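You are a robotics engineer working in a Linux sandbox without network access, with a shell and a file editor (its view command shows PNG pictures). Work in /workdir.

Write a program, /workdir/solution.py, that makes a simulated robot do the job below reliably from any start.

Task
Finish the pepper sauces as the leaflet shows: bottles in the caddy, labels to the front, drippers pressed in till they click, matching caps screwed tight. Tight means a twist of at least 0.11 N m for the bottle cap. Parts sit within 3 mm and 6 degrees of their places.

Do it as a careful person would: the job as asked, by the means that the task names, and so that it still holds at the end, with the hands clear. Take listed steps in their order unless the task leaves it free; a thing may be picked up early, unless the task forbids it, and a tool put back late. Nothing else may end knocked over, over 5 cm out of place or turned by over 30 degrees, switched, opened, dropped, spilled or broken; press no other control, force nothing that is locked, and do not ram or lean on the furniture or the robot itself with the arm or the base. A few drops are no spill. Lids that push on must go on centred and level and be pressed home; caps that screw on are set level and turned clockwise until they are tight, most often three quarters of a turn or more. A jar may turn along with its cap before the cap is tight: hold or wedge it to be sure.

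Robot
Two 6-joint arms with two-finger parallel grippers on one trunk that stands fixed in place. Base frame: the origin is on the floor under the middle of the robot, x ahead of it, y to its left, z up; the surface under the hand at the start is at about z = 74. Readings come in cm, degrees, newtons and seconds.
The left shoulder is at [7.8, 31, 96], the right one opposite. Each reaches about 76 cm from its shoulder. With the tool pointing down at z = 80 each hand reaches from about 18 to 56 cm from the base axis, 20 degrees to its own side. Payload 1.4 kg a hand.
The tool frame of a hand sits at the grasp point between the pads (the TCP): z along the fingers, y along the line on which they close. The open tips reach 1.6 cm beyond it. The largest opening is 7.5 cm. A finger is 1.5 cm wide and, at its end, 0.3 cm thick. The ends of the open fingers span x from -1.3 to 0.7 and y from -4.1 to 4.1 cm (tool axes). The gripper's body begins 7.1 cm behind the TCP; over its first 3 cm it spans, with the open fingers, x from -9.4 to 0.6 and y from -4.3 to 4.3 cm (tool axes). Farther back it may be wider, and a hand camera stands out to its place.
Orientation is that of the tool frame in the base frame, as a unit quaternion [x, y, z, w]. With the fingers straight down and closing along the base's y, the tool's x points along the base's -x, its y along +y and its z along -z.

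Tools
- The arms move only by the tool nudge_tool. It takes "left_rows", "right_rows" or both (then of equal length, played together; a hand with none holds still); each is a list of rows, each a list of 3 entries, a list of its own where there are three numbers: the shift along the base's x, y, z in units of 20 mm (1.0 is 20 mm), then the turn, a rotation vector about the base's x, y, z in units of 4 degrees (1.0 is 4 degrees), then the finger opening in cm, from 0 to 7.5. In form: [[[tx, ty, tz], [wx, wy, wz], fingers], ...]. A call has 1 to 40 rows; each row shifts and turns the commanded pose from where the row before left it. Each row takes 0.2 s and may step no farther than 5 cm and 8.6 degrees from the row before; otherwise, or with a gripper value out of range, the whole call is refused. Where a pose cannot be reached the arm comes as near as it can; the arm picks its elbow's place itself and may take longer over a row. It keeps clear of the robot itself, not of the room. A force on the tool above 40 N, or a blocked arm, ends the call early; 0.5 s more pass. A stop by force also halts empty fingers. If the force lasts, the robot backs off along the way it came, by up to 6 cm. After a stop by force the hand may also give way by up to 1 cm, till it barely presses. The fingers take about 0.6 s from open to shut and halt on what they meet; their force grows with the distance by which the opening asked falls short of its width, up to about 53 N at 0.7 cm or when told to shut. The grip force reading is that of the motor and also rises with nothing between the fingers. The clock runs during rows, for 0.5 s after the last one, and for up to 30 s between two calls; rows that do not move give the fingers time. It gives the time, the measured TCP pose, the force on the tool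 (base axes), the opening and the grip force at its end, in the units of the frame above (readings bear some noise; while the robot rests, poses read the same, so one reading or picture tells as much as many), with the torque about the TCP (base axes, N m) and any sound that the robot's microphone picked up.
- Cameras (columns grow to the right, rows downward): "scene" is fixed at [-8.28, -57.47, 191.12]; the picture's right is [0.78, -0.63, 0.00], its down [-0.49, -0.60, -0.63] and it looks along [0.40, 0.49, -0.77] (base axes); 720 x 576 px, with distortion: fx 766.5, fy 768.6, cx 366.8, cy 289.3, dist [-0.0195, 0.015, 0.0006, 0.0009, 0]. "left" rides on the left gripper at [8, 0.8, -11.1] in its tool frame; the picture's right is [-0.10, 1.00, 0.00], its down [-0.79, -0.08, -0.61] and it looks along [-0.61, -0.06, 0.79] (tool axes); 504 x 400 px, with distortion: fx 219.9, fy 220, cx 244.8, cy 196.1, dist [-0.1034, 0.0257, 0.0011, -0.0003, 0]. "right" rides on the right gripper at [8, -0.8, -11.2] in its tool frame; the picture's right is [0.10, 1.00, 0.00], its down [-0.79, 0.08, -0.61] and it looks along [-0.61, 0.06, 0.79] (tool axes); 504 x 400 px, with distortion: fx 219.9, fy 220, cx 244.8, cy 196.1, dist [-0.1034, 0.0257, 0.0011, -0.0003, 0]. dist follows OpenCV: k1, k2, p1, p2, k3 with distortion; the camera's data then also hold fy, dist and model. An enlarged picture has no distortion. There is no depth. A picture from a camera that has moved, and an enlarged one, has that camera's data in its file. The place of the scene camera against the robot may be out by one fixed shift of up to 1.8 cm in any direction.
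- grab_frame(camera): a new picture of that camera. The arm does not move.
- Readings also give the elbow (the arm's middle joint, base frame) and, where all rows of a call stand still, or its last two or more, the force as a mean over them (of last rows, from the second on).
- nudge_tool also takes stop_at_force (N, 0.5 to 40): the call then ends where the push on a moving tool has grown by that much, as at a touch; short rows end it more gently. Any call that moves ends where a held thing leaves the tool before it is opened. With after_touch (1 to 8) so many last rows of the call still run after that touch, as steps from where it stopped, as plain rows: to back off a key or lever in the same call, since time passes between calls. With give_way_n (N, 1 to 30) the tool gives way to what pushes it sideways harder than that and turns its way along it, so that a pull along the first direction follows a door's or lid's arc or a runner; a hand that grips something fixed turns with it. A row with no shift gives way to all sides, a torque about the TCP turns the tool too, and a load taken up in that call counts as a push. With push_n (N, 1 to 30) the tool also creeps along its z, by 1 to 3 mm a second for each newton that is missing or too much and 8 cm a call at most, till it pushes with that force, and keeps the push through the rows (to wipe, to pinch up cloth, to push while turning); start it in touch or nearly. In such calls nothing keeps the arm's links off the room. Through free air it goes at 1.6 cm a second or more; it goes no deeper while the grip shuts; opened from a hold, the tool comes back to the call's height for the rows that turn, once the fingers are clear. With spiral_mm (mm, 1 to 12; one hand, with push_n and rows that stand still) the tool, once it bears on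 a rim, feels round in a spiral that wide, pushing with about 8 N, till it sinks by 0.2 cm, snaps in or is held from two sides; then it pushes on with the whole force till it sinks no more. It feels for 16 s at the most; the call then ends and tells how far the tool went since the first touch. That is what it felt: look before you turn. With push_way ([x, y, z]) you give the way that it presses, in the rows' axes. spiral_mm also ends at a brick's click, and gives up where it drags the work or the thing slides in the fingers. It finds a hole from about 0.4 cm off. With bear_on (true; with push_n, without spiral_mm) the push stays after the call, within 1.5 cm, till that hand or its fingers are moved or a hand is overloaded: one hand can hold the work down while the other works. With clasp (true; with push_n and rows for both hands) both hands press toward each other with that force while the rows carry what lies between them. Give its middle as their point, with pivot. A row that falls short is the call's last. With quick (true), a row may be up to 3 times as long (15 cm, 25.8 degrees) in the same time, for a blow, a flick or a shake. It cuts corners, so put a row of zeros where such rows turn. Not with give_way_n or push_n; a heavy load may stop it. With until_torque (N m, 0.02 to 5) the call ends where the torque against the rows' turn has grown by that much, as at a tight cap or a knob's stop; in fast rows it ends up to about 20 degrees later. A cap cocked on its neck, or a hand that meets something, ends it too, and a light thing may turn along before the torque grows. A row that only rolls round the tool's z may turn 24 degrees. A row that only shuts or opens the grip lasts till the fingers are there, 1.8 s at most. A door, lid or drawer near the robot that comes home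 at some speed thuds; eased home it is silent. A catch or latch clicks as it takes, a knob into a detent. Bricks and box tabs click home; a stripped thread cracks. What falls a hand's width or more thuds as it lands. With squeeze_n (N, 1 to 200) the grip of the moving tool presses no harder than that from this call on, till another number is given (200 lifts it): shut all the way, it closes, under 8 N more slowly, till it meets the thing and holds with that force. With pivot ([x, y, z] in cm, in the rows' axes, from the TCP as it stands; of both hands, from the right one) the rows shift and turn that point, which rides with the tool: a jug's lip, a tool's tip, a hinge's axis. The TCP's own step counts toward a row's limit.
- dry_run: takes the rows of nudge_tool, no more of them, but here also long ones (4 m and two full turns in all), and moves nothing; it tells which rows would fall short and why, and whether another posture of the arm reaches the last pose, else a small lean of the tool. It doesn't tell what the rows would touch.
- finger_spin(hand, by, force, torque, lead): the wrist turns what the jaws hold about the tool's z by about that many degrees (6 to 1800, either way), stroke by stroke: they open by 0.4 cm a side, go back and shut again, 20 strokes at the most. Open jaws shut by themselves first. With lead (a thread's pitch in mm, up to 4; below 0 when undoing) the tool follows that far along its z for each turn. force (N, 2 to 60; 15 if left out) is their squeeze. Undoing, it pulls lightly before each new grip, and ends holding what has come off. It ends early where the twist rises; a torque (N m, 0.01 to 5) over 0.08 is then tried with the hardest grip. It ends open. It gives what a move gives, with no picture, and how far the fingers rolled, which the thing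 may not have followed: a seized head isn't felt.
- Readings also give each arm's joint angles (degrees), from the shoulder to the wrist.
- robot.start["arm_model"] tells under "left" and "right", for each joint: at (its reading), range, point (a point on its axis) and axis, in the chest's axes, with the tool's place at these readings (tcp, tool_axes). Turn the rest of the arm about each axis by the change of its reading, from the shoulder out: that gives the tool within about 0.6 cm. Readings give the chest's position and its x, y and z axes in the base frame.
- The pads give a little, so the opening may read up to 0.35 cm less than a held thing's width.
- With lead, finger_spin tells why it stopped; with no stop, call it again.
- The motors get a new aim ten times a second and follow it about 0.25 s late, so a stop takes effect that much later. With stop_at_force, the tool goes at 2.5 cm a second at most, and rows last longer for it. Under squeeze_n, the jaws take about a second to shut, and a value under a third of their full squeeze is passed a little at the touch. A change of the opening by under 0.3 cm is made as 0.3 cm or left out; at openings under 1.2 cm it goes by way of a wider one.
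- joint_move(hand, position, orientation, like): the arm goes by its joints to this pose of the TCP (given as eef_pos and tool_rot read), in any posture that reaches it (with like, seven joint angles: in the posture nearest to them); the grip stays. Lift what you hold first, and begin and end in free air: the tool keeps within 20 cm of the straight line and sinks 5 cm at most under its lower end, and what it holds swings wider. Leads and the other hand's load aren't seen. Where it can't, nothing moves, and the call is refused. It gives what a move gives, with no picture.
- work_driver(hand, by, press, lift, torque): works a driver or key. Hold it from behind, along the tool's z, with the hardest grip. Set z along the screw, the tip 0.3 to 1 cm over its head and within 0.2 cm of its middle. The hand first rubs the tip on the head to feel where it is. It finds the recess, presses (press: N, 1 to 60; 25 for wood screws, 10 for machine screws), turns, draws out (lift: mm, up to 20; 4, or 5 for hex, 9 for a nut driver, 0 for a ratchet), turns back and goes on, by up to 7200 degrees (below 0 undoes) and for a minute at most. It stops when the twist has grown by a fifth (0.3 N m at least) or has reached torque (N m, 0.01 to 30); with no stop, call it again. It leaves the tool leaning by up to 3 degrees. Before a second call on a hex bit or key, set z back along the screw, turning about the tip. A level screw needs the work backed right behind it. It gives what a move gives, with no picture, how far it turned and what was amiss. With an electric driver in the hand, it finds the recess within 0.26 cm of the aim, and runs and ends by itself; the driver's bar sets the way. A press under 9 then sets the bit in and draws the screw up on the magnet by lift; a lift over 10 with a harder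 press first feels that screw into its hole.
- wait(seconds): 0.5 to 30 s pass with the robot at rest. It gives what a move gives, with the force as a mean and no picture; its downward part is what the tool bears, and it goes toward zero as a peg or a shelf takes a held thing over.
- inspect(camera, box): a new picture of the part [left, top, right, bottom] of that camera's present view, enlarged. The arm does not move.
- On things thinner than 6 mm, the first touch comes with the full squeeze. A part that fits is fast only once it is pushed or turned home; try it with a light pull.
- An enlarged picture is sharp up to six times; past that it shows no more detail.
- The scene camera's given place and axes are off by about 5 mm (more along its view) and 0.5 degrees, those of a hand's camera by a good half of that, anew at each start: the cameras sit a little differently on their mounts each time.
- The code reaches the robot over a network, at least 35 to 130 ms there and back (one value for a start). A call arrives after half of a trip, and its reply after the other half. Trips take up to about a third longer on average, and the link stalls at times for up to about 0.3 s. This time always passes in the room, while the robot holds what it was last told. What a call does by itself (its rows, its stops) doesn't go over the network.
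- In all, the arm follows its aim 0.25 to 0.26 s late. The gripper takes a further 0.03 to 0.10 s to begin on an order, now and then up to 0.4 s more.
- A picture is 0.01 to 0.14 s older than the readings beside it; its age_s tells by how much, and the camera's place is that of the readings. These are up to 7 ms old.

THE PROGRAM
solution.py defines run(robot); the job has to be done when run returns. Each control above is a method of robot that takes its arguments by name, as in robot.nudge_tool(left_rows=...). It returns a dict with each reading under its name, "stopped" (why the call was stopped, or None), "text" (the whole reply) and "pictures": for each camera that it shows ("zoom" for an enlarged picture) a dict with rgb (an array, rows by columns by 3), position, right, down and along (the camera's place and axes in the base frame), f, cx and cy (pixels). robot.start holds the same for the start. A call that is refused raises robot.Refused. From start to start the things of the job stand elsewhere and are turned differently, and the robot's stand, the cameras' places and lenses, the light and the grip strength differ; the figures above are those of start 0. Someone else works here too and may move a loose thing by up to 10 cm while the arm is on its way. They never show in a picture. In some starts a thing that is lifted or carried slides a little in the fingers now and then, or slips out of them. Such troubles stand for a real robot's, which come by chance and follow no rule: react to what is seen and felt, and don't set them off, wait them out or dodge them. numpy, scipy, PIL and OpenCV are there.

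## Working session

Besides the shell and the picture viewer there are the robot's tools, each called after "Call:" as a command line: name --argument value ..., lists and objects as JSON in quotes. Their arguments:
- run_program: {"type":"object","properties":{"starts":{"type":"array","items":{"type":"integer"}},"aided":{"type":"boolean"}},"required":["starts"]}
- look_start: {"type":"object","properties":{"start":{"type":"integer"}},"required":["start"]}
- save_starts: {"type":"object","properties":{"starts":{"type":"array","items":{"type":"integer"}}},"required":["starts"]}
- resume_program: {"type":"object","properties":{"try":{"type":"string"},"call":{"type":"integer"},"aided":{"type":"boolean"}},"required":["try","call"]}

Start 0 reads:
clock: 0.0
left_eef_pos: [27.86, 44.57, 96.69]
left_tool_rot: [-0.004, 1.0, 0.002, -0.004]
left_force: [-0.5, -0.9, -0.2]
left_torque: [0.0, 0.01, 0.03]
left_grip_width: 7.5
left_gripper_force: 0.0
left_joint angles: [-28.8, 6.5, 0.0, 100.8, 73.0, 90.4, -28.4]
left_elbow: [10.4, 32.39, 122.21]
right_eef_pos: [34.1, -19.78, 96.88]
right_tool_rot: [-0.003, 1.0, 0.004, -0.002]
right_force: [0.5, 0.1, -0.4]
right_torque: [-0.05, -0.01, 0.01]
right_grip_width: 7.5
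right_gripper_force: 0.1
right_joint angles: [17.3, 15.1, 0.0, 90.0, 75.0, 89.5, 16.9]
right_elbow: [14.51, -27.4, 121.5]
chest position: [0.01, 0.01, 96.0]
chest axes: [[1.0, -0.0002, 0.0], [0.0002, 1.0, 0.0], [0.0, 0.0, 1.0]]
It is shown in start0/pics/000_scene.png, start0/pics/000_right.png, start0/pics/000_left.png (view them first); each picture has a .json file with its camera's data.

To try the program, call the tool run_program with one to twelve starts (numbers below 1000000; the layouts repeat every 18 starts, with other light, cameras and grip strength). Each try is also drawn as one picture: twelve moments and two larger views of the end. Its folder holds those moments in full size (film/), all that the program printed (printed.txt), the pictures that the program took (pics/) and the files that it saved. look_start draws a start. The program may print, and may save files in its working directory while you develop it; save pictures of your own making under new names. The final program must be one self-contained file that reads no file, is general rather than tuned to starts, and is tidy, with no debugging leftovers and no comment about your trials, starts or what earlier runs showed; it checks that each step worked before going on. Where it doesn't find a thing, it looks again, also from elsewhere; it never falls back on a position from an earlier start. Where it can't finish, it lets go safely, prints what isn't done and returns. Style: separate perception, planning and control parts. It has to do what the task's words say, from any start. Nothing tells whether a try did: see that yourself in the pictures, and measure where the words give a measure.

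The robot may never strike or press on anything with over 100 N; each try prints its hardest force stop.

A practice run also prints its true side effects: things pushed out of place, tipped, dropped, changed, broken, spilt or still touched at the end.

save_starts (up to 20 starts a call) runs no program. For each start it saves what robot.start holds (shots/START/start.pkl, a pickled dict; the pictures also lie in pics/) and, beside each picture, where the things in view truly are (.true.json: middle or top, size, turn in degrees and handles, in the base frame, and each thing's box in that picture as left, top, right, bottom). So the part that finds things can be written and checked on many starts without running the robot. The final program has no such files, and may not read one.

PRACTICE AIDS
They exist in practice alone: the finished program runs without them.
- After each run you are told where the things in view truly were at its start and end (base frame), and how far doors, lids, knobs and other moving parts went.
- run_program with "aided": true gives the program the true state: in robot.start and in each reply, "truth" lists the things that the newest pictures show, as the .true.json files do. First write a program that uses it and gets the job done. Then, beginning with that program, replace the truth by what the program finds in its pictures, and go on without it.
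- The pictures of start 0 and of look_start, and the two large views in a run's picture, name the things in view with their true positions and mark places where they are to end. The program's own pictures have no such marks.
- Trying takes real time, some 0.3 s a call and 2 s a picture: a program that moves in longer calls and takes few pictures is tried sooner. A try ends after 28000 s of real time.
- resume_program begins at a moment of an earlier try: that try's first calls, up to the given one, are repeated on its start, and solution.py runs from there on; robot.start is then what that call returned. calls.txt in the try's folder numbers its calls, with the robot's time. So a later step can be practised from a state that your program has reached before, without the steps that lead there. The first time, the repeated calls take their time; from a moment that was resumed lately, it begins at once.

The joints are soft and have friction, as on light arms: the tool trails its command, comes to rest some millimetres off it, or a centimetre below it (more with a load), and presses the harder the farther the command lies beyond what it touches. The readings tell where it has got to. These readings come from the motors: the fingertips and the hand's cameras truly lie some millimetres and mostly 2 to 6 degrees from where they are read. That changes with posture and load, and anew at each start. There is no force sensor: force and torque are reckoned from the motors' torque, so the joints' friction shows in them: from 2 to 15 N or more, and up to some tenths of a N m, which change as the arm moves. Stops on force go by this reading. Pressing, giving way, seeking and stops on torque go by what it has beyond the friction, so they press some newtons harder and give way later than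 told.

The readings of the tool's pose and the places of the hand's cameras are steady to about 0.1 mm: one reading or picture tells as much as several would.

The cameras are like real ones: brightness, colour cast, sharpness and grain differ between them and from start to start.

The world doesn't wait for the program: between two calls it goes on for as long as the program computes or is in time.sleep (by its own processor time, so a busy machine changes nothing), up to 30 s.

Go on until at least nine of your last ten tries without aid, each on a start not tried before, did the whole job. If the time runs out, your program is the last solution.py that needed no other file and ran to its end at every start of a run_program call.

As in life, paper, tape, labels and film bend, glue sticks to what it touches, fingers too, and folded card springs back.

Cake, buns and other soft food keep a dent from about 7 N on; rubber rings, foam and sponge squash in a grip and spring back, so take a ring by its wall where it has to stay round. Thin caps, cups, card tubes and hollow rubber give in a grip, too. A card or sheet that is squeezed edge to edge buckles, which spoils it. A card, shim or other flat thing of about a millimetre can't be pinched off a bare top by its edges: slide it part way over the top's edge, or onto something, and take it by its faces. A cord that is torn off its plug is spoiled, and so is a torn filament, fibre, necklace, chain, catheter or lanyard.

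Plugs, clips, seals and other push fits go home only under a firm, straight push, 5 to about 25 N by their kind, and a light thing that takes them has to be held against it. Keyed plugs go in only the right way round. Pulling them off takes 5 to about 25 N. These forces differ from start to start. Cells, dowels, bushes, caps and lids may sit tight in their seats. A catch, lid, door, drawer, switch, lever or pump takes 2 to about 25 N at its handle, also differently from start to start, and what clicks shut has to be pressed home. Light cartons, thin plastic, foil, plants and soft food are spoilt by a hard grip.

```bash
cd /workdir; ls -laR . | head -50; cat start0/pics/*.json; nproc; free -g; python3 -c "import numpy, scipy, cv2, sys; print(numpy.__version__, scipy.__version__, cv2.__version__, sys.version)"
```

```text
.:
total 16
drwxr-xr-x  4 agent agent 4096 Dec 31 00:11 .
drwxr-xr-x 22 root  root  4096 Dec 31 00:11 ..
drwxr-xr-x  2 agent agent 4096 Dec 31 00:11 pics
drwxr-xr-x  3 agent agent 4096 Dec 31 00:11 start0

./pics:
total 8
drwxr-xr-x 2 agent agent 4096 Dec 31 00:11 .
drwxr-xr-x 4 agent agent 4096 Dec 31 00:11 ..

./start0:
total 12
drwxr-xr-x 3 agent agent 4096 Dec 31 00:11 .
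drwxr-xr-x 4 agent agent 4096 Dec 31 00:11 ..
drwxr-xr-x 2 agent agent 4096 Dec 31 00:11 pics

./start0/pics:
total 1132
drwxr-xr-x 2 agent agent   4096 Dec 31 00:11 .
drwxr-xr-x 3 agent agent   4096 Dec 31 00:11 ..
-rw-r--r-- 1 agent agent    276 Jan  1  1970 000_left.json
-rw-r--r-- 1 agent agent 274348 Jan  1  1970 000_left.png
-rw-r--r-- 1 agent agent    276 Jan  1  1970 000_right.json
-rw-r--r-- 1 agent agent 296921 Jan  1  1970 000_right.png
-rw-r--r-- 1 agent agent    273 Jan  1  1970 000_scene.json
-rw-r--r-- 1 agent agent 562289 Jan  1  1970 000_scene.png
{"position": [19.91, 45.16, 107.87], "right": [0.0883, 0.9961, 0.0035], "down": [0.7932, -0.0725, 0.6047], "along": [0.6026, -0.0506, -0.7964], "f": 219.9, "cx": 244.8, "cy": 196.1, "fy": 220.0, "dist": [-0.1034, 0.0257, 0.0011, -0.0003, 0], "model": "radial", "age_s": 0.031}{"position": [26.14, -20.64, 108.12], "right": [-0.1047, 0.9945, 0.0093], "down": [0.7888, 0.0774, 0.6097], "along": [0.6056, 0.0712, -0.7926], "f": 219.9, "cx": 244.8, "cy": 196.1, "fy": 220.0, "dist": [-0.1034, 0.0257, 0.0011, -0.0003, 0], "model": "radial", "age_s": 0.045}{"position": [-8.28, -57.47, 191.12], "right": [0.7755, -0.6314, 0.0], "down": [-0.4891, -0.6008, -0.6323], "along": [0.3992, 0.4903, -0.7747], "f": 766.5, "cx": 366.8, "cy": 289.3, "fy": 768.6, "dist": [-0.0195, 0.015, 0.0006, 0.0009, 0], "model": "radial", "age_s": 0.09}2
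               total        used        free      shared  buff/cache   available
Mem:               3           0           3           0           0           3
Swap:              0           0           0
2.3.5 1.16.1 4.12.0 3.13.15 (main, Aug  5 2026, 12:25:43) [GCC 15.3.0]
```

View /workdir/start0/pics/000_scene.png

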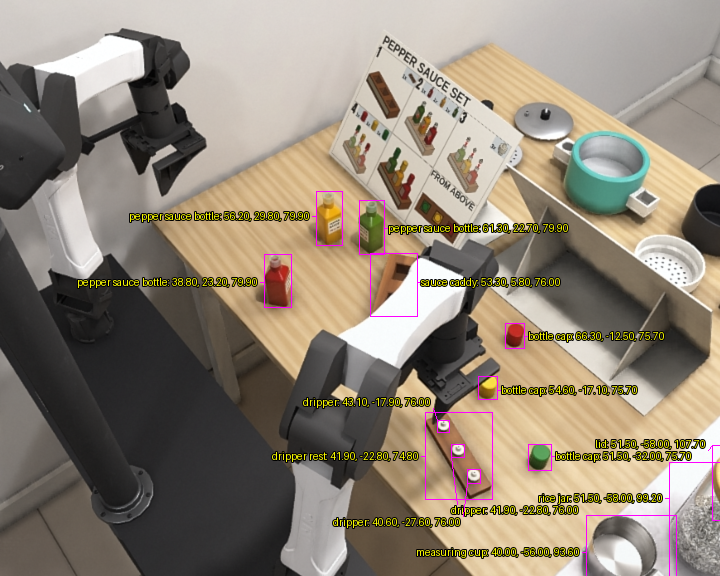

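View /workdir/start0/pics/000_right.png

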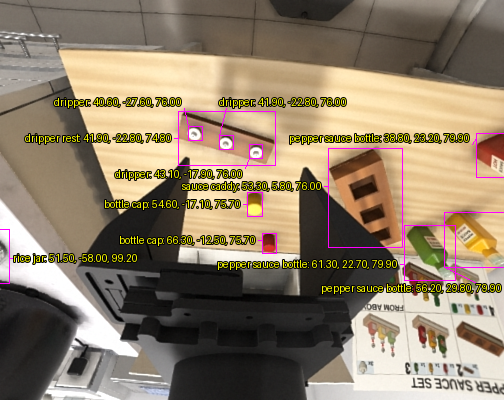

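View /workdir/start0/pics/000_left.png

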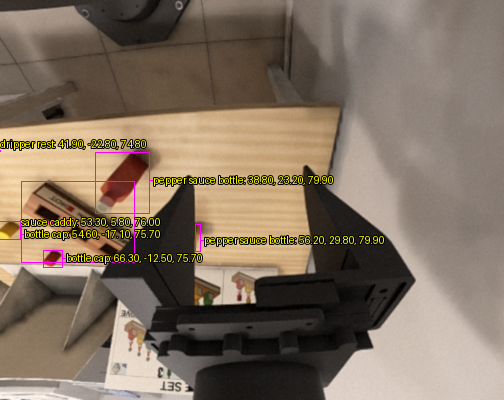

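Call:
save_starts --starts '[0,1,2,3,4,5,6,7,8,9,10,11,12,13,14,15,16,17]'

```text
shots/0: start.pkl, pics/000_scene.true.json, pics/000_right.true.json, pics/000_left.true.json
shots/1: start.pkl, pics/000_scene.true.json, pics/000_right.true.json, pics/000_left.true.json
shots/2: start.pkl, pics/000_scene.true.json, pics/000_right.true.json, pics/000_left.true.json
shots/3: start.pkl, pics/000_scene.true.json, pics/000_right.true.json, pics/000_left.true.json
shots/4: start.pkl, pics/000_scene.true.json, pics/000_right.true.json, pics/000_left.true.json
shots/5: start.pkl, pics/000_scene.true.json, pics/000_right.true.json, pics/000_left.true.json
shots/6: start.pkl, pics/000_scene.true.json, pics/000_right.true.json, pics/000_left.true.json
shots/7: start.pkl, pics/000_scene.true.json, pics/000_right.true.json, pics/000_left.true.json
shots/8: start.pkl, pics/000_scene.true.json, pics/000_right.true.json, pics/000_left.true.json
shots/9: start.pkl, pics/000_scene.true.json, pics/000_right.true.json, pics/000_left.true.json
shots/10: start.pkl, pics/000_scene.true.json, pics/000_right.true.json, pics/000_left.true.json
shots/11: start.pkl, pics/000_scene.true.json, pics/000_right.true.json, pics/000_left.true.json
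shots/12: start.pkl, pics/000_scene.true.json, pics/000_right.true.json, pics/000_left.true.json
shots/13: start.pkl, pics/000_scene.true.json, pics/000_right.true.json, pics/000_left.true.json
shots/14: start.pkl, pics/000_scene.true.json, pics/000_right.true.json, pics/000_left.true.json
shots/15: start.pkl, pics/000_scene.true.json, pics/000_right.true.json, pics/000_left.true.json
shots/16: start.pkl, pics/000_scene.true.json, pics/000_right.true.json, pics/000_left.true.json
shots/17: start.pkl, pics/000_scene.true.json, pics/000_right.true.json, pics/000_left.true.json
```

```bash
cd /workdir; ls -la shots/0 shots/0/pics; cat shots/0/pics/000_scene.true.json; echo; python3 -c "
import pickle
d=pickle.load(open('shots/0/start.pkl','rb'))
for k,v in d.items():
    if k=='pictures':
        for c,p in v.items():
            print(c,{a:(b if a!='rgb' else b.shape) for a,b in p.items()})
    else: print(k,':',v)
"
```

```text
shots/0:
total 2416
drwxr-xr-x  3 agent agent    4096 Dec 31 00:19 .
drwxr-xr-x 20 agent agent    4096 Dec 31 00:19 ..
drwxr-xr-x  2 agent agent    4096 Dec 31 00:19 pics
-rw-r--r--  1 agent agent 2458731 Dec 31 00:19 start.pkl

shots/0/pics:
total 1136
drwxr-xr-x 2 agent agent   4096 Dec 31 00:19 .
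drwxr-xr-x 3 agent agent   4096 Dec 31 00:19 ..
-rw-r--r-- 1 agent agent    276 Jan  1  1970 000_left.json
-rw-r--r-- 1 agent agent 279036 Jan  1  1970 000_left.png
-rw-r--r-- 1 agent agent   2121 Jan  1  1970 000_left.true.json
-rw-r--r-- 1 agent agent    276 Jan  1  1970 000_right.json
-rw-r--r-- 1 agent agent 286399 Jan  1  1970 000_right.png
-rw-r--r-- 1 agent agent   2270 Jan  1  1970 000_right.true.json
-rw-r--r-- 1 agent agent    273 Jan  1  1970 000_scene.json
-rw-r--r-- 1 agent agent 558200 Jan  1  1970 000_scene.png
-rw-r--r-- 1 agent agent   2359 Jan  1  1970 000_scene.true.json
{"time_s": 0.0, "things": [{"name": "sauce caddy", "centre": [53.3, 5.8, 76.0], "size": [23.6, 8.0, 4.0], "yaw": -143.0, "tilt": 0, "foot_top_z": [74.0, 78.0], "box": [370, 253, 417, 316]}, {"name": "pepper sauce bottle", "centre": [61.3, 22.7, 79.9], "size": [4.0, 4.0, 11.8], "yaw": -89.0, "tilt": 0, "foot_top_z": [74.0, 85.8], "box": [359, 200, 384, 254]}, {"name": "pepper sauce bottle", "centre": [56.2, 29.8, 79.9], "size": [4.0, 4.0, 11.8], "yaw": -5.0, "tilt": 0, "foot_top_z": [74.0, 85.8], "box": [316, 191, 342, 245]}, {"name": "pepper sauce bottle", "centre": [38.8, 23.2, 79.9], "size": [4.0, 4.0, 11.8], "yaw": 38.0, "tilt": 0, "foot_top_z": [74.0, 85.8], "box": [264, 254, 291, 307]}, {"name": "dripper", "centre": [43.1, -17.9, 76.0], "size": [2.0, 2.0, 2.5], "yaw": -104.0, "tilt": 0, "foot_top_z": [74.8, 77.3], "box": [437, 420, 449, 432]}, {"name": "bottle cap", "centre": [51.5, -32.0, 75.7], "size": [3.0, 3.0, 3.5], "yaw": -103.0, "tilt": 0, "foot_top_z": [74.0, 77.5], "box": [528, 444, 551, 470]}, {"name": "dripper", "centre": [41.9, -22.8, 76.0], "size": [2.0, 2.0, 2.5], "yaw": -104.0, "tilt": 0, "foot_top_z": [74.8, 77.3], "box": [451, 444, 464, 457]}, {"name": "bottle cap",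 "centre": [54.6, -17.1, 75.7], "size": [3.0, 3.0, 3.5], "yaw": -71.0, "tilt": 0, "foot_top_z": [74.0, 77.5], "box": [478, 376, 497, 399]}, {"name": "dripper", "centre": [40.6, -27.6, 76.0], "size": [2.0, 2.0, 2.5], "yaw": -104.0, "tilt": 0, "foot_top_z": [74.8, 77.3], "box": [467, 469, 480, 483]}, {"name": "bottle cap", "centre": [66.3, -12.5, 75.7], "size": [3.0, 3.0, 3.5], "yaw": -101.0, "tilt": 0, "foot_top_z": [74.0, 77.5], "box": [505, 323, 524, 348]}, {"name": "dripper rest", "centre": [41.9, -22.8, 74.8], "size": [15.0, 4.0, 1.6], "yaw": -104.0, "tilt": 0, "foot_top_z": [74.0, 75.6], "box": [425, 412, 492, 499]}, {"name": "measuring cup", "centre": [40.0, -56.0, 93.6], "size": [16.5, 7.8, 5.2], "yaw": -90.0, "tilt": 0, "foot_top_z": [91.0, 96.2], "handles": [[40.0, -60.9, 96.0]], "box": [586, 515, 676, 588]}, {"name": "rice jar", "centre": [51.5, -58.0, 99.2], "size": [10.0, 10.0, 16.4], "yaw": -80.0, "tilt": 0, "foot_top_z": [91.0, 107.4], "box": [669, 462, 737, 579]}, {"name": "lid", "centre": [51.5, -58.0, 107.7], "size": [10.0, 10.0, 2.5], "yaw": -80.0, "tilt": 0, "foot_top_z": [106.4, 109.0], "box": [712, 445, 737, 520]}]}
stopped : None
text : clock: 0.0
left_eef_pos: [27.86, 44.57, 96.69]
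left_tool_rot: [-0.004, 1.0, 0.002, -0.004]
left_force: [-0.5, -0.9, -0.2]
left_torque: [0.0, 0.01, 0.03]
left_grip_width: 7.5
left_gripper_force: 0.0
left_joint angles: [-28.8, 6.5, 0.0, 100.8, 73.0, 90.4, -28.4]
left_elbow: [10.4, 32.39, 122.21]
right_eef_pos: [34.1, -19.78, 96.88]
right_tool_rot: [-0.003, 1.0, 0.004, -0.002]
right_force: [0.5, 0.1, -0.4]
right_torque: [-0.05, -0.01, 0.01]
right_grip_width: 7.5
right_gripper_force: 0.1
right_joint angles: [17.3, 15.1, 0.0, 90.0, 75.0, 89.5, 16.9]
right_elbow: [14.51, -27.4, 121.5]
chest position: [0.01, 0.01, 96.0]
chest axes: [[1.0, -0.0002, 0.0], [0.0002, 1.0, 0.0], [0.0, 0.0, 1.0]]
clock : 0.0
left_eef_pos : [27.86, 44.57, 96.69]
left_tool_rot : [-0.004, 1.0, 0.002, -0.004]
left_force : [-0.5, -0.9, -0.2]
left_torque : [0.0, 0.01, 0.03]
left_grip_width : 7.5
left_gripper_force : 0.0
left_joint angles : [-28.8, 6.5, 0.0, 100.8, 73.0, 90.4, -28.4]
left_elbow : [10.4, 32.39, 122.21]
right_eef_pos : [34.1, -19.78, 96.88]
right_tool_rot : [-0.003, 1.0, 0.004, -0.002]
right_force : [0.5, 0.1, -0.4]
right_torque : [-0.05, -0.01, 0.01]
right_grip_width : 7.5
right_gripper_force : 0.1
right_joint angles : [17.3, 15.1, 0.0, 90.0, 75.0, 89.5, 16.9]
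right_elbow : [14.51, -27.4, 121.5]
chest position : [0.01, 0.01, 96.0]
chest axes : [[1.0, -0.0002, 0.0], [0.0002, 1.0, 0.0], [0.0, 0.0, 1.0]]
scene {'position': array([ -8.28, -57.47, 191.12]), 'right': array([ 0.7755, -0.6314,  0.    ]), 'down': array([-0.4891, -0.6008, -0.6323]), 'along': array([ 0.3992,  0.4903, -0.7747]), 'f': 766.5, 'cx': 366.8, 'cy': 289.3, 'fy': 768.6, 'dist': array([-0.0195,  0.015 ,  0.0006,  0.0009,  0.    ]), 'model': 'radial', 'age_s': 0.09, 'rgb': (576, 720, 3)}
right {'position': array([ 26.14, -20.64, 108.12]), 'right': array([-0.1047,  0.9945,  0.0093]), 'down': array([0.7888, 0.0774, 0.6097]), 'along': array([ 0.6056,  0.0712, -0.7926]), 'f': 219.9, 'cx': 244.8, 'cy': 196.1, 'fy': 220.0, 'dist': array([-0.1034,  0.0257,  0.0011, -0.0003,  0.    ]), 'model': 'radial', 'age_s': 0.045, 'rgb': (400, 504, 3)}
left {'position': array([ 19.91,  45.16, 107.87]), 'right': array([0.0883, 0.9961, 0.0035]), 'down': array([ 0.7932, -0.0725,  0.6047]), 'along': array([ 0.6026, -0.0506, -0.7964]), 'f': 219.9, 'cx': 244.8, 'cy': 196.1, 'fy': 220.0, 'dist': array([-0.1034,  0.0257,  0.0011, -0.0003,  0.    ]), 'model': 'radial', 'age_s': 0.031, 'rgb': (400, 504, 3)}
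arm_model : {'left': {'at': [-28.84, 6.52, 0.0, 100.79, 73.02, 90.43, -28.35], 'range': [[-148.0, 173.0], [-88.0, 118.0], [0.0, 0.0], [2.0, 175.0], [-88.0, 88.0], [2.0, 178.0], [-118.0, 118.0]], 'point': [[6.0, 30.0, -4.09], [7.75, 30.96, 0.0], [7.75, 30.96, 0.0], [10.38, 32.41, 26.23], [32.43, 44.55, 24.67], [35.85, 46.44, 17.25], [32.36, 44.55, 13.74]], 'axis': [[0.0, 0.0, -1.0], [-0.4823, 0.876, 0.0], [0.0, 0.0, 0.0], [-0.4823, 0.876, 0.0], [-0.4823, 0.876, 0.0], [0.876, 0.4823, -0.0057], [0.0087, -0.0039, 1.0]], 'slides': [False, False, False, False, False, False, False], 'tcp': [27.85, 44.56, 0.68], 'tool_axes': [[-0.9999, -0.0084, 0.0086], [-0.0084, 1.0, 0.004], [-0.0087, 0.0039, -1.0]]}, 'right': {'at': [17.27, 15.08, 0.0, 89.98, 74.97, 89.47, 16.89], 'range': [[-148.0, 173.0], [-88.0, 118.0], [0.0, 0.0], [2.0, 175.0], [-88.0, 88.0], [2.0, 178.0], [-118.0, 118.0]], 'point': [[6.0, -30.0, -4.09], [7.91, -29.4, 0.0], [7.91, -29.4, 0.0], [14.47, -27.36, 25.49], [38.55, -19.88, 24.92], [42.32, -18.71, 17.52], [38.53, -19.85, 13.99]], 'axis': [[0.0, 0.0, 1.0], [-0.2969, 0.9549, 0.0], [0.0, 0.0, 0.0], [-0.2969, 0.9549, 0.0], [-0.2969, 0.9549, 0.0], [-0.9549, -0.2969, 0.0006], [-0.0033, 0.0087, -1.0]], 'slides': [False, False, False, False, False, False, False], 'tcp': [34.09, -19.77, 0.9], 'tool_axes': [[-1.0, -0.0066, 0.0032], [-0.0066, 0.9999, 0.0087], [-0.0033, 0.0087, -1.0]]}}
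```

```bash
cd /workdir; python3 -c "
import json,pickle,numpy as np
from PIL import Image
for s in range(18):
    t=json.load(open(f'shots/{s}/pics/000_scene.true.json'))
    d=pickle.load(open(f'shots/{s}/start.pkl','rb'))
    print('---',s,d['left_eef_pos'],d['right_eef_pos'],d['pictures']['scene']['position'],d['pictures']['scene']['along'],d['chest position'])
    for th in t['things']:
        print('   ',th['name'],th['centre'],th['size'],th['yaw'])
ims=[np.array(Image.open(f'shots/{s}/pics/000_scene.png').convert('RGB')) for s in range(18)]
for k in range(3):
    m=np.vstack([np.hstack(ims[k*6+r*3:k*6+r*3+3]) for r in range(2)])
    Image.fromarray(m).save(f'pics/m{k}.png')
"
```

```text
--- 0 [27.86, 44.57, 96.69] [34.1, -19.78, 96.88] [ -8.28 -57.47 191.12] [ 0.3992  0.4903 -0.7747] [0.01, 0.01, 96.0]
    sauce caddy [53.3, 5.8, 76.0] [23.6, 8.0, 4.0] -143.0
    pepper sauce bottle [61.3, 22.7, 79.9] [4.0, 4.0, 11.8] -89.0
    pepper sauce bottle [56.2, 29.8, 79.9] [4.0, 4.0, 11.8] -5.0
    pepper sauce bottle [38.8, 23.2, 79.9] [4.0, 4.0, 11.8] 38.0
    dripper [43.1, -17.9, 76.0] [2.0, 2.0, 2.5] -104.0
    bottle cap [51.5, -32.0, 75.7] [3.0, 3.0, 3.5] -103.0
    dripper [41.9, -22.8, 76.0] [2.0, 2.0, 2.5] -104.0
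    bottle cap [54.6, -17.1, 75.7] [3.0, 3.0, 3.5] -71.0
    dripper [40.6, -27.6, 76.0] [2.0, 2.0, 2.5] -104.0
    bottle cap [66.3, -12.5, 75.7] [3.0, 3.0, 3.5] -101.0
    dripper rest [41.9, -22.8, 74.8] [15.0, 4.0, 1.6] -104.0
    measuring cup [40.0, -56.0, 93.6] [16.5, 7.8, 5.2] -90.0
    rice jar [51.5, -58.0, 99.2] [10.0, 10.0, 16.4] -80.0
    lid [51.5, -58.0, 107.7] [10.0, 10.0, 2.5] -80.0
--- 1 [29.85, 40.34, 100.01] [35.67, -30.04, 96.77] [ 18.26 -51.19 163.63] [ 0.2585  0.4746 -0.8414] [-0.0, -0.0, 96.02]
    sauce caddy [54.8, -4.7, 76.0] [23.6, 8.0, 4.0] -77.0
    pepper sauce bottle [58.6, 14.8, 79.9] [4.0, 4.0, 11.8] -61.0
    pepper sauce bottle [48.7, 25.9, 79.9] [4.0, 4.0, 11.8] 36.0
    pepper sauce bottle [50.2, 11.6, 79.9] [4.0, 4.0, 11.8] 0.0
    dripper [36.8, -25.4, 76.0] [2.0, 2.0, 2.5] -98.0
    bottle cap [63.5, -27.9, 75.7] [3.0, 3.0, 3.5] -71.0
    dripper [36.1, -30.4, 76.0] [2.0, 2.0, 2.5] -98.0
    bottle cap [67.4, -19.6, 75.7] [3.0, 3.0, 3.5] -108.0
    dripper [35.4, -35.3, 76.0] [2.0, 2.0, 2.5] -98.0
    bottle cap [55.0, -30.6, 75.7] [3.0, 3.0, 3.5] 28.0
    dripper rest [36.1, -30.4, 74.8] [15.0, 4.0, 1.6] -98.0
    rice jar [51.5, -68.0, 99.2] [10.0, 10.0, 16.4] -80.0
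    lid [51.5, -68.0, 107.7] [10.0, 10.0, 2.5] -80.0
--- 2 [30.76, 12.35, 97.0] [30.4, -13.39, 96.77] [ 10.23 -22.69 179.47] [ 0.2343  0.3394 -0.911 ] [0.0, 0.01, 95.98]
    sauce caddy [44.1, 3.1, 76.0] [23.6, 8.0, 4.0] -82.0
    pepper sauce bottle [53.9, 20.7, 79.9] [4.0, 4.0, 11.8] -107.0
    pepper sauce bottle [34.4, 43.4, 79.9] [4.0, 4.0, 11.8] 8.0
    pepper sauce bottle [31.2, 15.7, 79.9] [4.0, 4.0, 11.8] 115.0
    dripper [36.0, -14.9, 76.0] [2.0, 2.0, 2.5] -77.0
    bottle cap [38.5, -35.2, 75.7] [3.0, 3.0, 3.5] 87.0
    dripper [37.2, -19.8, 76.0] [2.0, 2.0, 2.5] -77.0
    bottle cap [57.7, -13.0, 75.7] [3.0, 3.0, 3.5] -68.0
    dripper [38.3, -24.7, 76.0] [2.0, 2.0, 2.5] -77.0
    bottle cap [56.7, -24.6, 75.7] [3.0, 3.0, 3.5] -64.0
    dripper rest [37.2, -19.8, 74.8] [15.0, 4.0, 1.6] -77.0
    leaflet [71.6, -17.0, 87.3] [42.0, 19.3, 26.5] 90.0
--- 3 [31.75, 9.6, 96.92] [26.02, -46.34, 99.65] [-47.51 -67.54 172.28] [ 0.6208  0.5218 -0.5851] [0.01, -0.01, 96.0]
    sauce caddy [39.8, 7.9, 76.0] [23.6, 8.0, 4.0] -76.0
    pepper sauce bottle [49.2, 29.8, 79.9] [4.0, 4.0, 11.8] 168.0
    pepper sauce bottle [41.3, 41.9, 79.9] [4.0, 4.0, 11.8] -143.0
    pepper sauce bottle [34.1, 26.2, 79.9] [4.0, 4.0, 11.8] -72.0
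    dripper [38.7, -14.7, 76.0] [2.0, 2.0, 2.5] -93.0
    bottle cap [52.2, -26.0, 75.7] [3.0, 3.0, 3.5] -102.0
    dripper [38.5, -19.7, 76.0] [2.0, 2.0, 2.5] -93.0
    bottle cap [50.2, -9.9, 75.7] [3.0, 3.0, 3.5] -81.0
    dripper [38.3, -24.7, 76.0] [2.0, 2.0, 2.5] -93.0
    bottle cap [47.3, -18.3, 75.7] [3.0, 3.0, 3.5] -131.0
    measuring cup [30.0, -51.0, 93.6] [16.5, 7.8, 5.2] -90.0
    rice jar [41.5, -53.0, 99.2] [10.0, 10.0, 16.4] -80.0
    lid [41.5, -53.0, 107.7] [10.0, 10.0, 2.5] -80.0
    dripper rest [38.5, -19.7, 74.8] [15.0, 4.0, 1.6] -93.0Traceback (most recent call last):
  File "<string>", line 9, in <module>
    print('   ',th['name'],th['centre'],th['size'],th['yaw'])
                                        ~~^^^^^^^^
KeyError: 'size'
```

View /workdir/pics/m0.png

```text
The path /workdir/pics/m0.png does not exist. Please provide a valid path.
```

```bash
cd /workdir; python3 -c "
import json,pickle,numpy as np
from PIL import Image
for s in range(3,18):
    t=json.load(open(f'shots/{s}/pics/000_scene.true.json'))
    d=pickle.load(open(f'shots/{s}/start.pkl','rb'))
    print('---',s,d['left_eef_pos'],d['right_eef_pos'],d['pictures']['scene']['position'],d['pictures']['scene']['along'])
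    out={}
    for th in t['things']:
        if 'size' not in th: print(th); continue
        if th['name']=='dripper': continue
        out.setdefault(th['name'],[]).append((th['centre'][:2] if th['centre'][2]<81 else th['centre'],th['yaw']))
    for k,v in out.items(): print('   ',k,v)
ims=[np.array(Image.open(f'shots/{s}/pics/000_scene.png').convert('RGB')) for s in range(18)]
for k in range(3):
    m=np.vstack([np.hstack(ims[k*6+r*3:k*6+r*3+3]) for r in range(2)])
    Image.fromarray(m).save(f'pics/m{k}.png')
"
```

```text
--- 3 [31.75, 9.6, 96.92] [26.02, -46.34, 99.65] [-47.51 -67.54 172.28] [ 0.6208  0.5218 -0.5851]
{'name': 'top drawer', 'centre': [45.1, -76.0, 78.3], 'handles': [[20.7, -76.0, 80.1]], 'moves': 'slides', 'axis': [-1.0, 0.0, 0.0], 'now': 0.0, 'shut_open': [0.0, 47.5], 'box': [555, 506, 707, 588]}
    sauce caddy [([39.8, 7.9], -76.0)]
    pepper sauce bottle [([49.2, 29.8], 168.0), ([41.3, 41.9], -143.0), ([34.1, 26.2], -72.0)]
    bottle cap [([52.2, -26.0], -102.0), ([50.2, -9.9], -81.0), ([47.3, -18.3], -131.0)]
    measuring cup [([30.0, -51.0, 93.6], -90.0)]
    rice jar [([41.5, -53.0, 99.2], -80.0)]
    lid [([41.5, -53.0, 107.7], -80.0)]
    dripper rest [([38.5, -19.7], -93.0)]
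    rice cooker [([65.3, -60.0, 100.5], -90.0)]
--- 4 [29.54, 40.33, 96.59] [35.39, -30.05, 96.76] [-28.37 -65.25 180.63] [ 0.4197  0.5521 -0.7204]
    sauce caddy [([28.9, 3.1], -96.0)]
    pepper sauce bottle [([41.9, 19.8], -85.0), ([22.7, 25.7], 82.0), ([38.6, 11.9], -151.0)]
    bottle cap [([38.2, -29.5], 86.0), ([42.5, -19.5], -57.0), ([35.2, -19.4], -132.0)]
    dripper rest [([24.8, -24.7], -90.0)]
    measuring cup [([20.0, -56.0, 93.6], -90.0)]
    rice jar [([31.5, -58.0, 99.2], -80.0)]
    lid [([31.5, -58.0, 107.7], -80.0)]
    leaflet [([61.6, -17.0, 87.3], 90.0), ([60.2, 33.5, 87.3], -82.0)]
--- 5 [28.17, 42.73, 96.51] [23.35, -49.21, 96.65] [ 22.93 -20.18 181.46] [ 0.1625  0.2262 -0.9604]
    sauce caddy [([54.4, -4.7], -117.0)]
    pepper sauce bottle [([56.8, 16.8], -69.0), ([52.1, 27.3], 18.0), ([48.9, 12.3], 169.0)]
    bottle cap [([44.4, -30.1], -98.0), ([62.0, -22.2], -60.0), ([56.2, -27.0], 62.0)]
    measuring cup [([40.0, -66.0, 93.6], -90.0)]
    rice jar [([51.5, -68.0, 99.2], -80.0)]
    dripper rest [([34.5, -19.9], -94.0)]
--- 6 [26.42, 5.97, 97.01] [36.18, -23.78, 96.83] [  0.61  20.22 182.65] [ 0.2891 -0.0804 -0.9539]
    sauce caddy [([35.2, 5.5], -69.0)]
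    pepper sauce bottle [([49.8, 19.5], -41.0), ([37.6, 36.2], -53.0), ([22.0, 11.9], -103.0)]
    bottle cap [([41.4, -31.2], -146.0), ([32.7, -23.2], 95.0), ([34.6, -14.4], -95.0)]
    dripper rest [([23.5, -23.8], -55.0)]
    leaflet [([66.6, -17.0, 87.3], 90.0)]
--- 7 [27.07, 3.7, 97.04] [27.65, -18.78, 102.63] [ 32.07 -76.76 137.63] [ 0.0737  0.8061 -0.5871]
    sauce caddy [([48.8, -4.9], 22.0)]
    pepper sauce bottle [([55.1, 19.3], 91.0), ([56.7, 27.0], 74.0), ([39.6, 17.3], -137.0)]
    bottle cap [([55.2, -35.9], -104.0), ([59.1, -19.8], -162.0), ([61.0, -26.2], -112.0)]
    dripper rest [([39.9, -22.8], -87.0)]
    measuring cup [([35.0, -61.0, 93.6], -90.0)]
--- 8 [28.49, 42.35, 99.03] [34.13, -19.52, 96.8] [-36.53 -60.84 176.68] [ 0.595   0.4695 -0.6523]
    sauce caddy [([50.2, 0.5], -101.0)]
    pepper sauce bottle [([56.3, 16.7], -89.0), ([55.7, 36.1], 172.0), ([36.4, 10.8], 28.0)]
    bottle cap [([50.9, -37.1], -88.0), ([56.1, -21.2], 18.0), ([66.8, -27.7], -29.0)]
    dripper rest [([36.8, -28.2], -84.0)]
    measuring cup [([40.0, -61.0, 93.6], -90.0)]
--- 9 [30.81, 37.34, 96.6] [32.91, -31.96, 96.8] [-15.24 -64.56 195.32] [ 0.4185  0.4441 -0.7922]
    sauce caddy [([45.4, -7.3], -56.0)]
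    pepper sauce bottle [([42.7, 15.9], -74.0), ([51.7, 13.6], -61.0), ([31.0, 5.3], -94.0)]
    bottle cap [([45.5, -43.9], -105.0), ([47.0, -26.7], 11.0), ([54.0, -33.2], -89.0)]
    dripper rest [([33.8, -32.8], -112.0)]
    measuring cup [([30.0, -66.0, 93.6], -90.0)]
    rice jar [([41.5, -68.0, 99.2], -80.0)]
    lid [([41.5, -68.0, 107.7], -80.0)]
    leaflet [([71.6, -27.0, 87.3], 90.0), ([70.8, 20.9, 87.3], -96.0)]
--- 10 [28.67, 42.34, 96.81] [23.22, -49.56, 98.82] [  4.73 -20.04 183.49] [ 0.2724  0.2088 -0.9392]
{'name': 'rice cooker heat dial', 'centre': [52.3, -70.0, 96.2], 'handles': [[52.4, -70.0, 96.2]], 'moves': 'turns', 'axis': [-1.0, 0.0, 0.0], 'pivot': [53.3, -70.0, 96.2], 'now': 210.0, 'shut_open': [210.0, 0.0]}
    sauce caddy [([38.6, 0.4], -122.0)]
    pepper sauce bottle [([48.6, 16.8], -62.0), ([41.7, 32.3], -3.0), ([38.0, 19.3], -22.0)]
    bottle cap [([46.5, -32.9], 74.0), ([45.5, -21.2], -55.0), ([57.0, -24.6], -92.0)]
    measuring cup [([30.0, -61.0, 93.6], -90.0)]
    rice jar [([41.5, -63.0, 99.2], -80.0)]
    lid [([41.5, -63.0, 107.7], -80.0)]
    dripper rest [([31.2, -23.5], -119.0)]
    leaflet [([67.4, 28.7, 87.3], -83.0)]
--- 11 [30.23, 39.37, 96.52] [31.66, -23.51, 102.83] [ -7.53   5.46 210.38] [ 0.3853 -0.0296 -0.9223]
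    sauce caddy [([50.3, -7.9], -124.0)]
    pepper sauce bottle [([47.6, 14.1], -55.0), ([43.3, 25.2], -43.0), ([34.5, 7.0], -58.0)]
    bottle cap [([53.6, -24.3], -94.0), ([59.4, -25.7], -94.0)]
    dripper rest [([40.8, -31.8], -99.0)]
    measuring cup [([35.0, -66.0, 93.6], -90.0)]
--- 12 [26.93, 4.61, 96.97] [32.28, -22.66, 96.83] [  5.01  11.82 180.92] [ 0.3282 -0.108  -0.9384]
    sauce caddy [([46.6, -5.2], -117.0)]
    pepper sauce bottle [([47.9, 16.6], -90.0), ([49.5, 23.1], 61.0), ([32.8, 9.7], 41.0)]
    bottle cap [([43.0, -44.3], -55.0), ([42.0, -27.5], -4.0), ([49.4, -25.2], -93.0)]
    dripper rest [([29.1, -20.7], -127.0)]
    leaflet [([71.6, -27.0, 87.3], 90.0)]
--- 13 [26.68, 5.27, 97.27] [32.66, -22.08, 96.89] [  2.88  -0.33 146.86] [ 0.4731 -0.0211 -0.8808]
    sauce caddy [([39.3, 2.7], -105.0)]
    pepper sauce bottle [([45.4, 22.7], -55.0), ([45.4, 29.8], 30.0), ([31.8, 22.5], -76.0)]
    bottle cap [([43.6, -32.8], -32.0), ([56.2, -9.0], -93.0), ([50.6, -16.8], -156.0)]
    dripper rest [([34.1, -25.3], -99.0)]
    measuring cup [([30.0, -56.0, 93.6], -90.0)]
    rice jar [([41.5, -58.0, 99.2], -80.0)]
    lid [([41.5, -58.0, 107.7], -80.0)]
    leaflet [([71.6, -17.0, 87.3], 90.0)]
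--- 14 [31.02, 11.91, 96.92] [30.42, -13.17, 101.17] [ 26.35  38.09 180.7 ] [ 0.1875 -0.1866 -0.9644]
    sauce caddy [([47.1, 9.3], -56.0)]
    pepper sauce bottle [([59.4, 31.4], -96.0), ([40.6, 37.1], -21.0), ([39.4, 29.3], -78.0)]
    bottle cap [([58.9, -25.7], -108.0), ([54.3, -9.4], -92.0), ([66.2, -9.0], 75.0)]
    dripper rest [([47.6, -17.5], -96.0)]
    measuring cup [([40.0, -51.0, 93.6], -90.0)]
    rice jar [([51.5, -53.0, 99.2], -80.0)]
--- 15 [32.13, 23.26, 96.89] [26.51, -5.42, 96.99] [-26.64 -40.98 137.57] [ 0.6277  0.588  -0.5101]
    sauce caddy [([36.1, 10.9], -23.0)]
    pepper sauce bottle [([34.1, 26.6], -77.0), ([39.3, 50.8], -65.0), ([40.6, 39.2], -122.0)]
    bottle cap [([38.8, -21.7], -96.0), ([39.5, -5.8], -93.0), ([42.3, -12.5], -126.0)]
    dripper rest [([30.6, -10.1], -110.0)]
    leaflet [([62.2, 42.0, 87.3], -89.0), ([66.6, -7.0, 87.3], 90.0)]
--- 16 [27.07, 3.47, 96.98] [31.71, -23.42, 96.82] [-13.49  11.   212.81] [ 0.379  -0.0324 -0.9248]
    sauce caddy [([32.9, -1.3], -83.0)]
    pepper sauce bottle [([44.8, 16.2], 134.0), ([43.4, 32.8], -161.0), ([23.2, 14.4], -98.0)]
    bottle cap [([50.7, -29.3], -90.0), ([50.1, -16.6], -84.0), ([38.0, -32.9], -113.0)]
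    dripper rest [([28.2, -25.0], -75.0)]
    measuring cup [([25.0, -61.0, 93.6], -90.0)]
    leaflet [([66.6, -22.0, 87.3], 90.0)]
    rice jar [([36.5, -63.0, 99.2], -80.0)]
--- 17 [29.39, 40.61, 96.84] [32.64, -22.04, 96.94] [ 13.49 -44.81 164.04] [ 0.2392  0.4987 -0.8331]
    sauce caddy [([47.1, -5.1], -62.0)]
    pepper sauce bottle [([54.5, 13.9], -77.0), ([38.6, 35.8], 133.0), ([31.8, 19.8], -85.0)]
    bottle cap [([58.2, -25.5], -89.0), ([49.3, -22.3], 162.0), ([54.5, -30.7], -77.0)]
    dripper rest [([35.5, -29.0], -112.0)]
```

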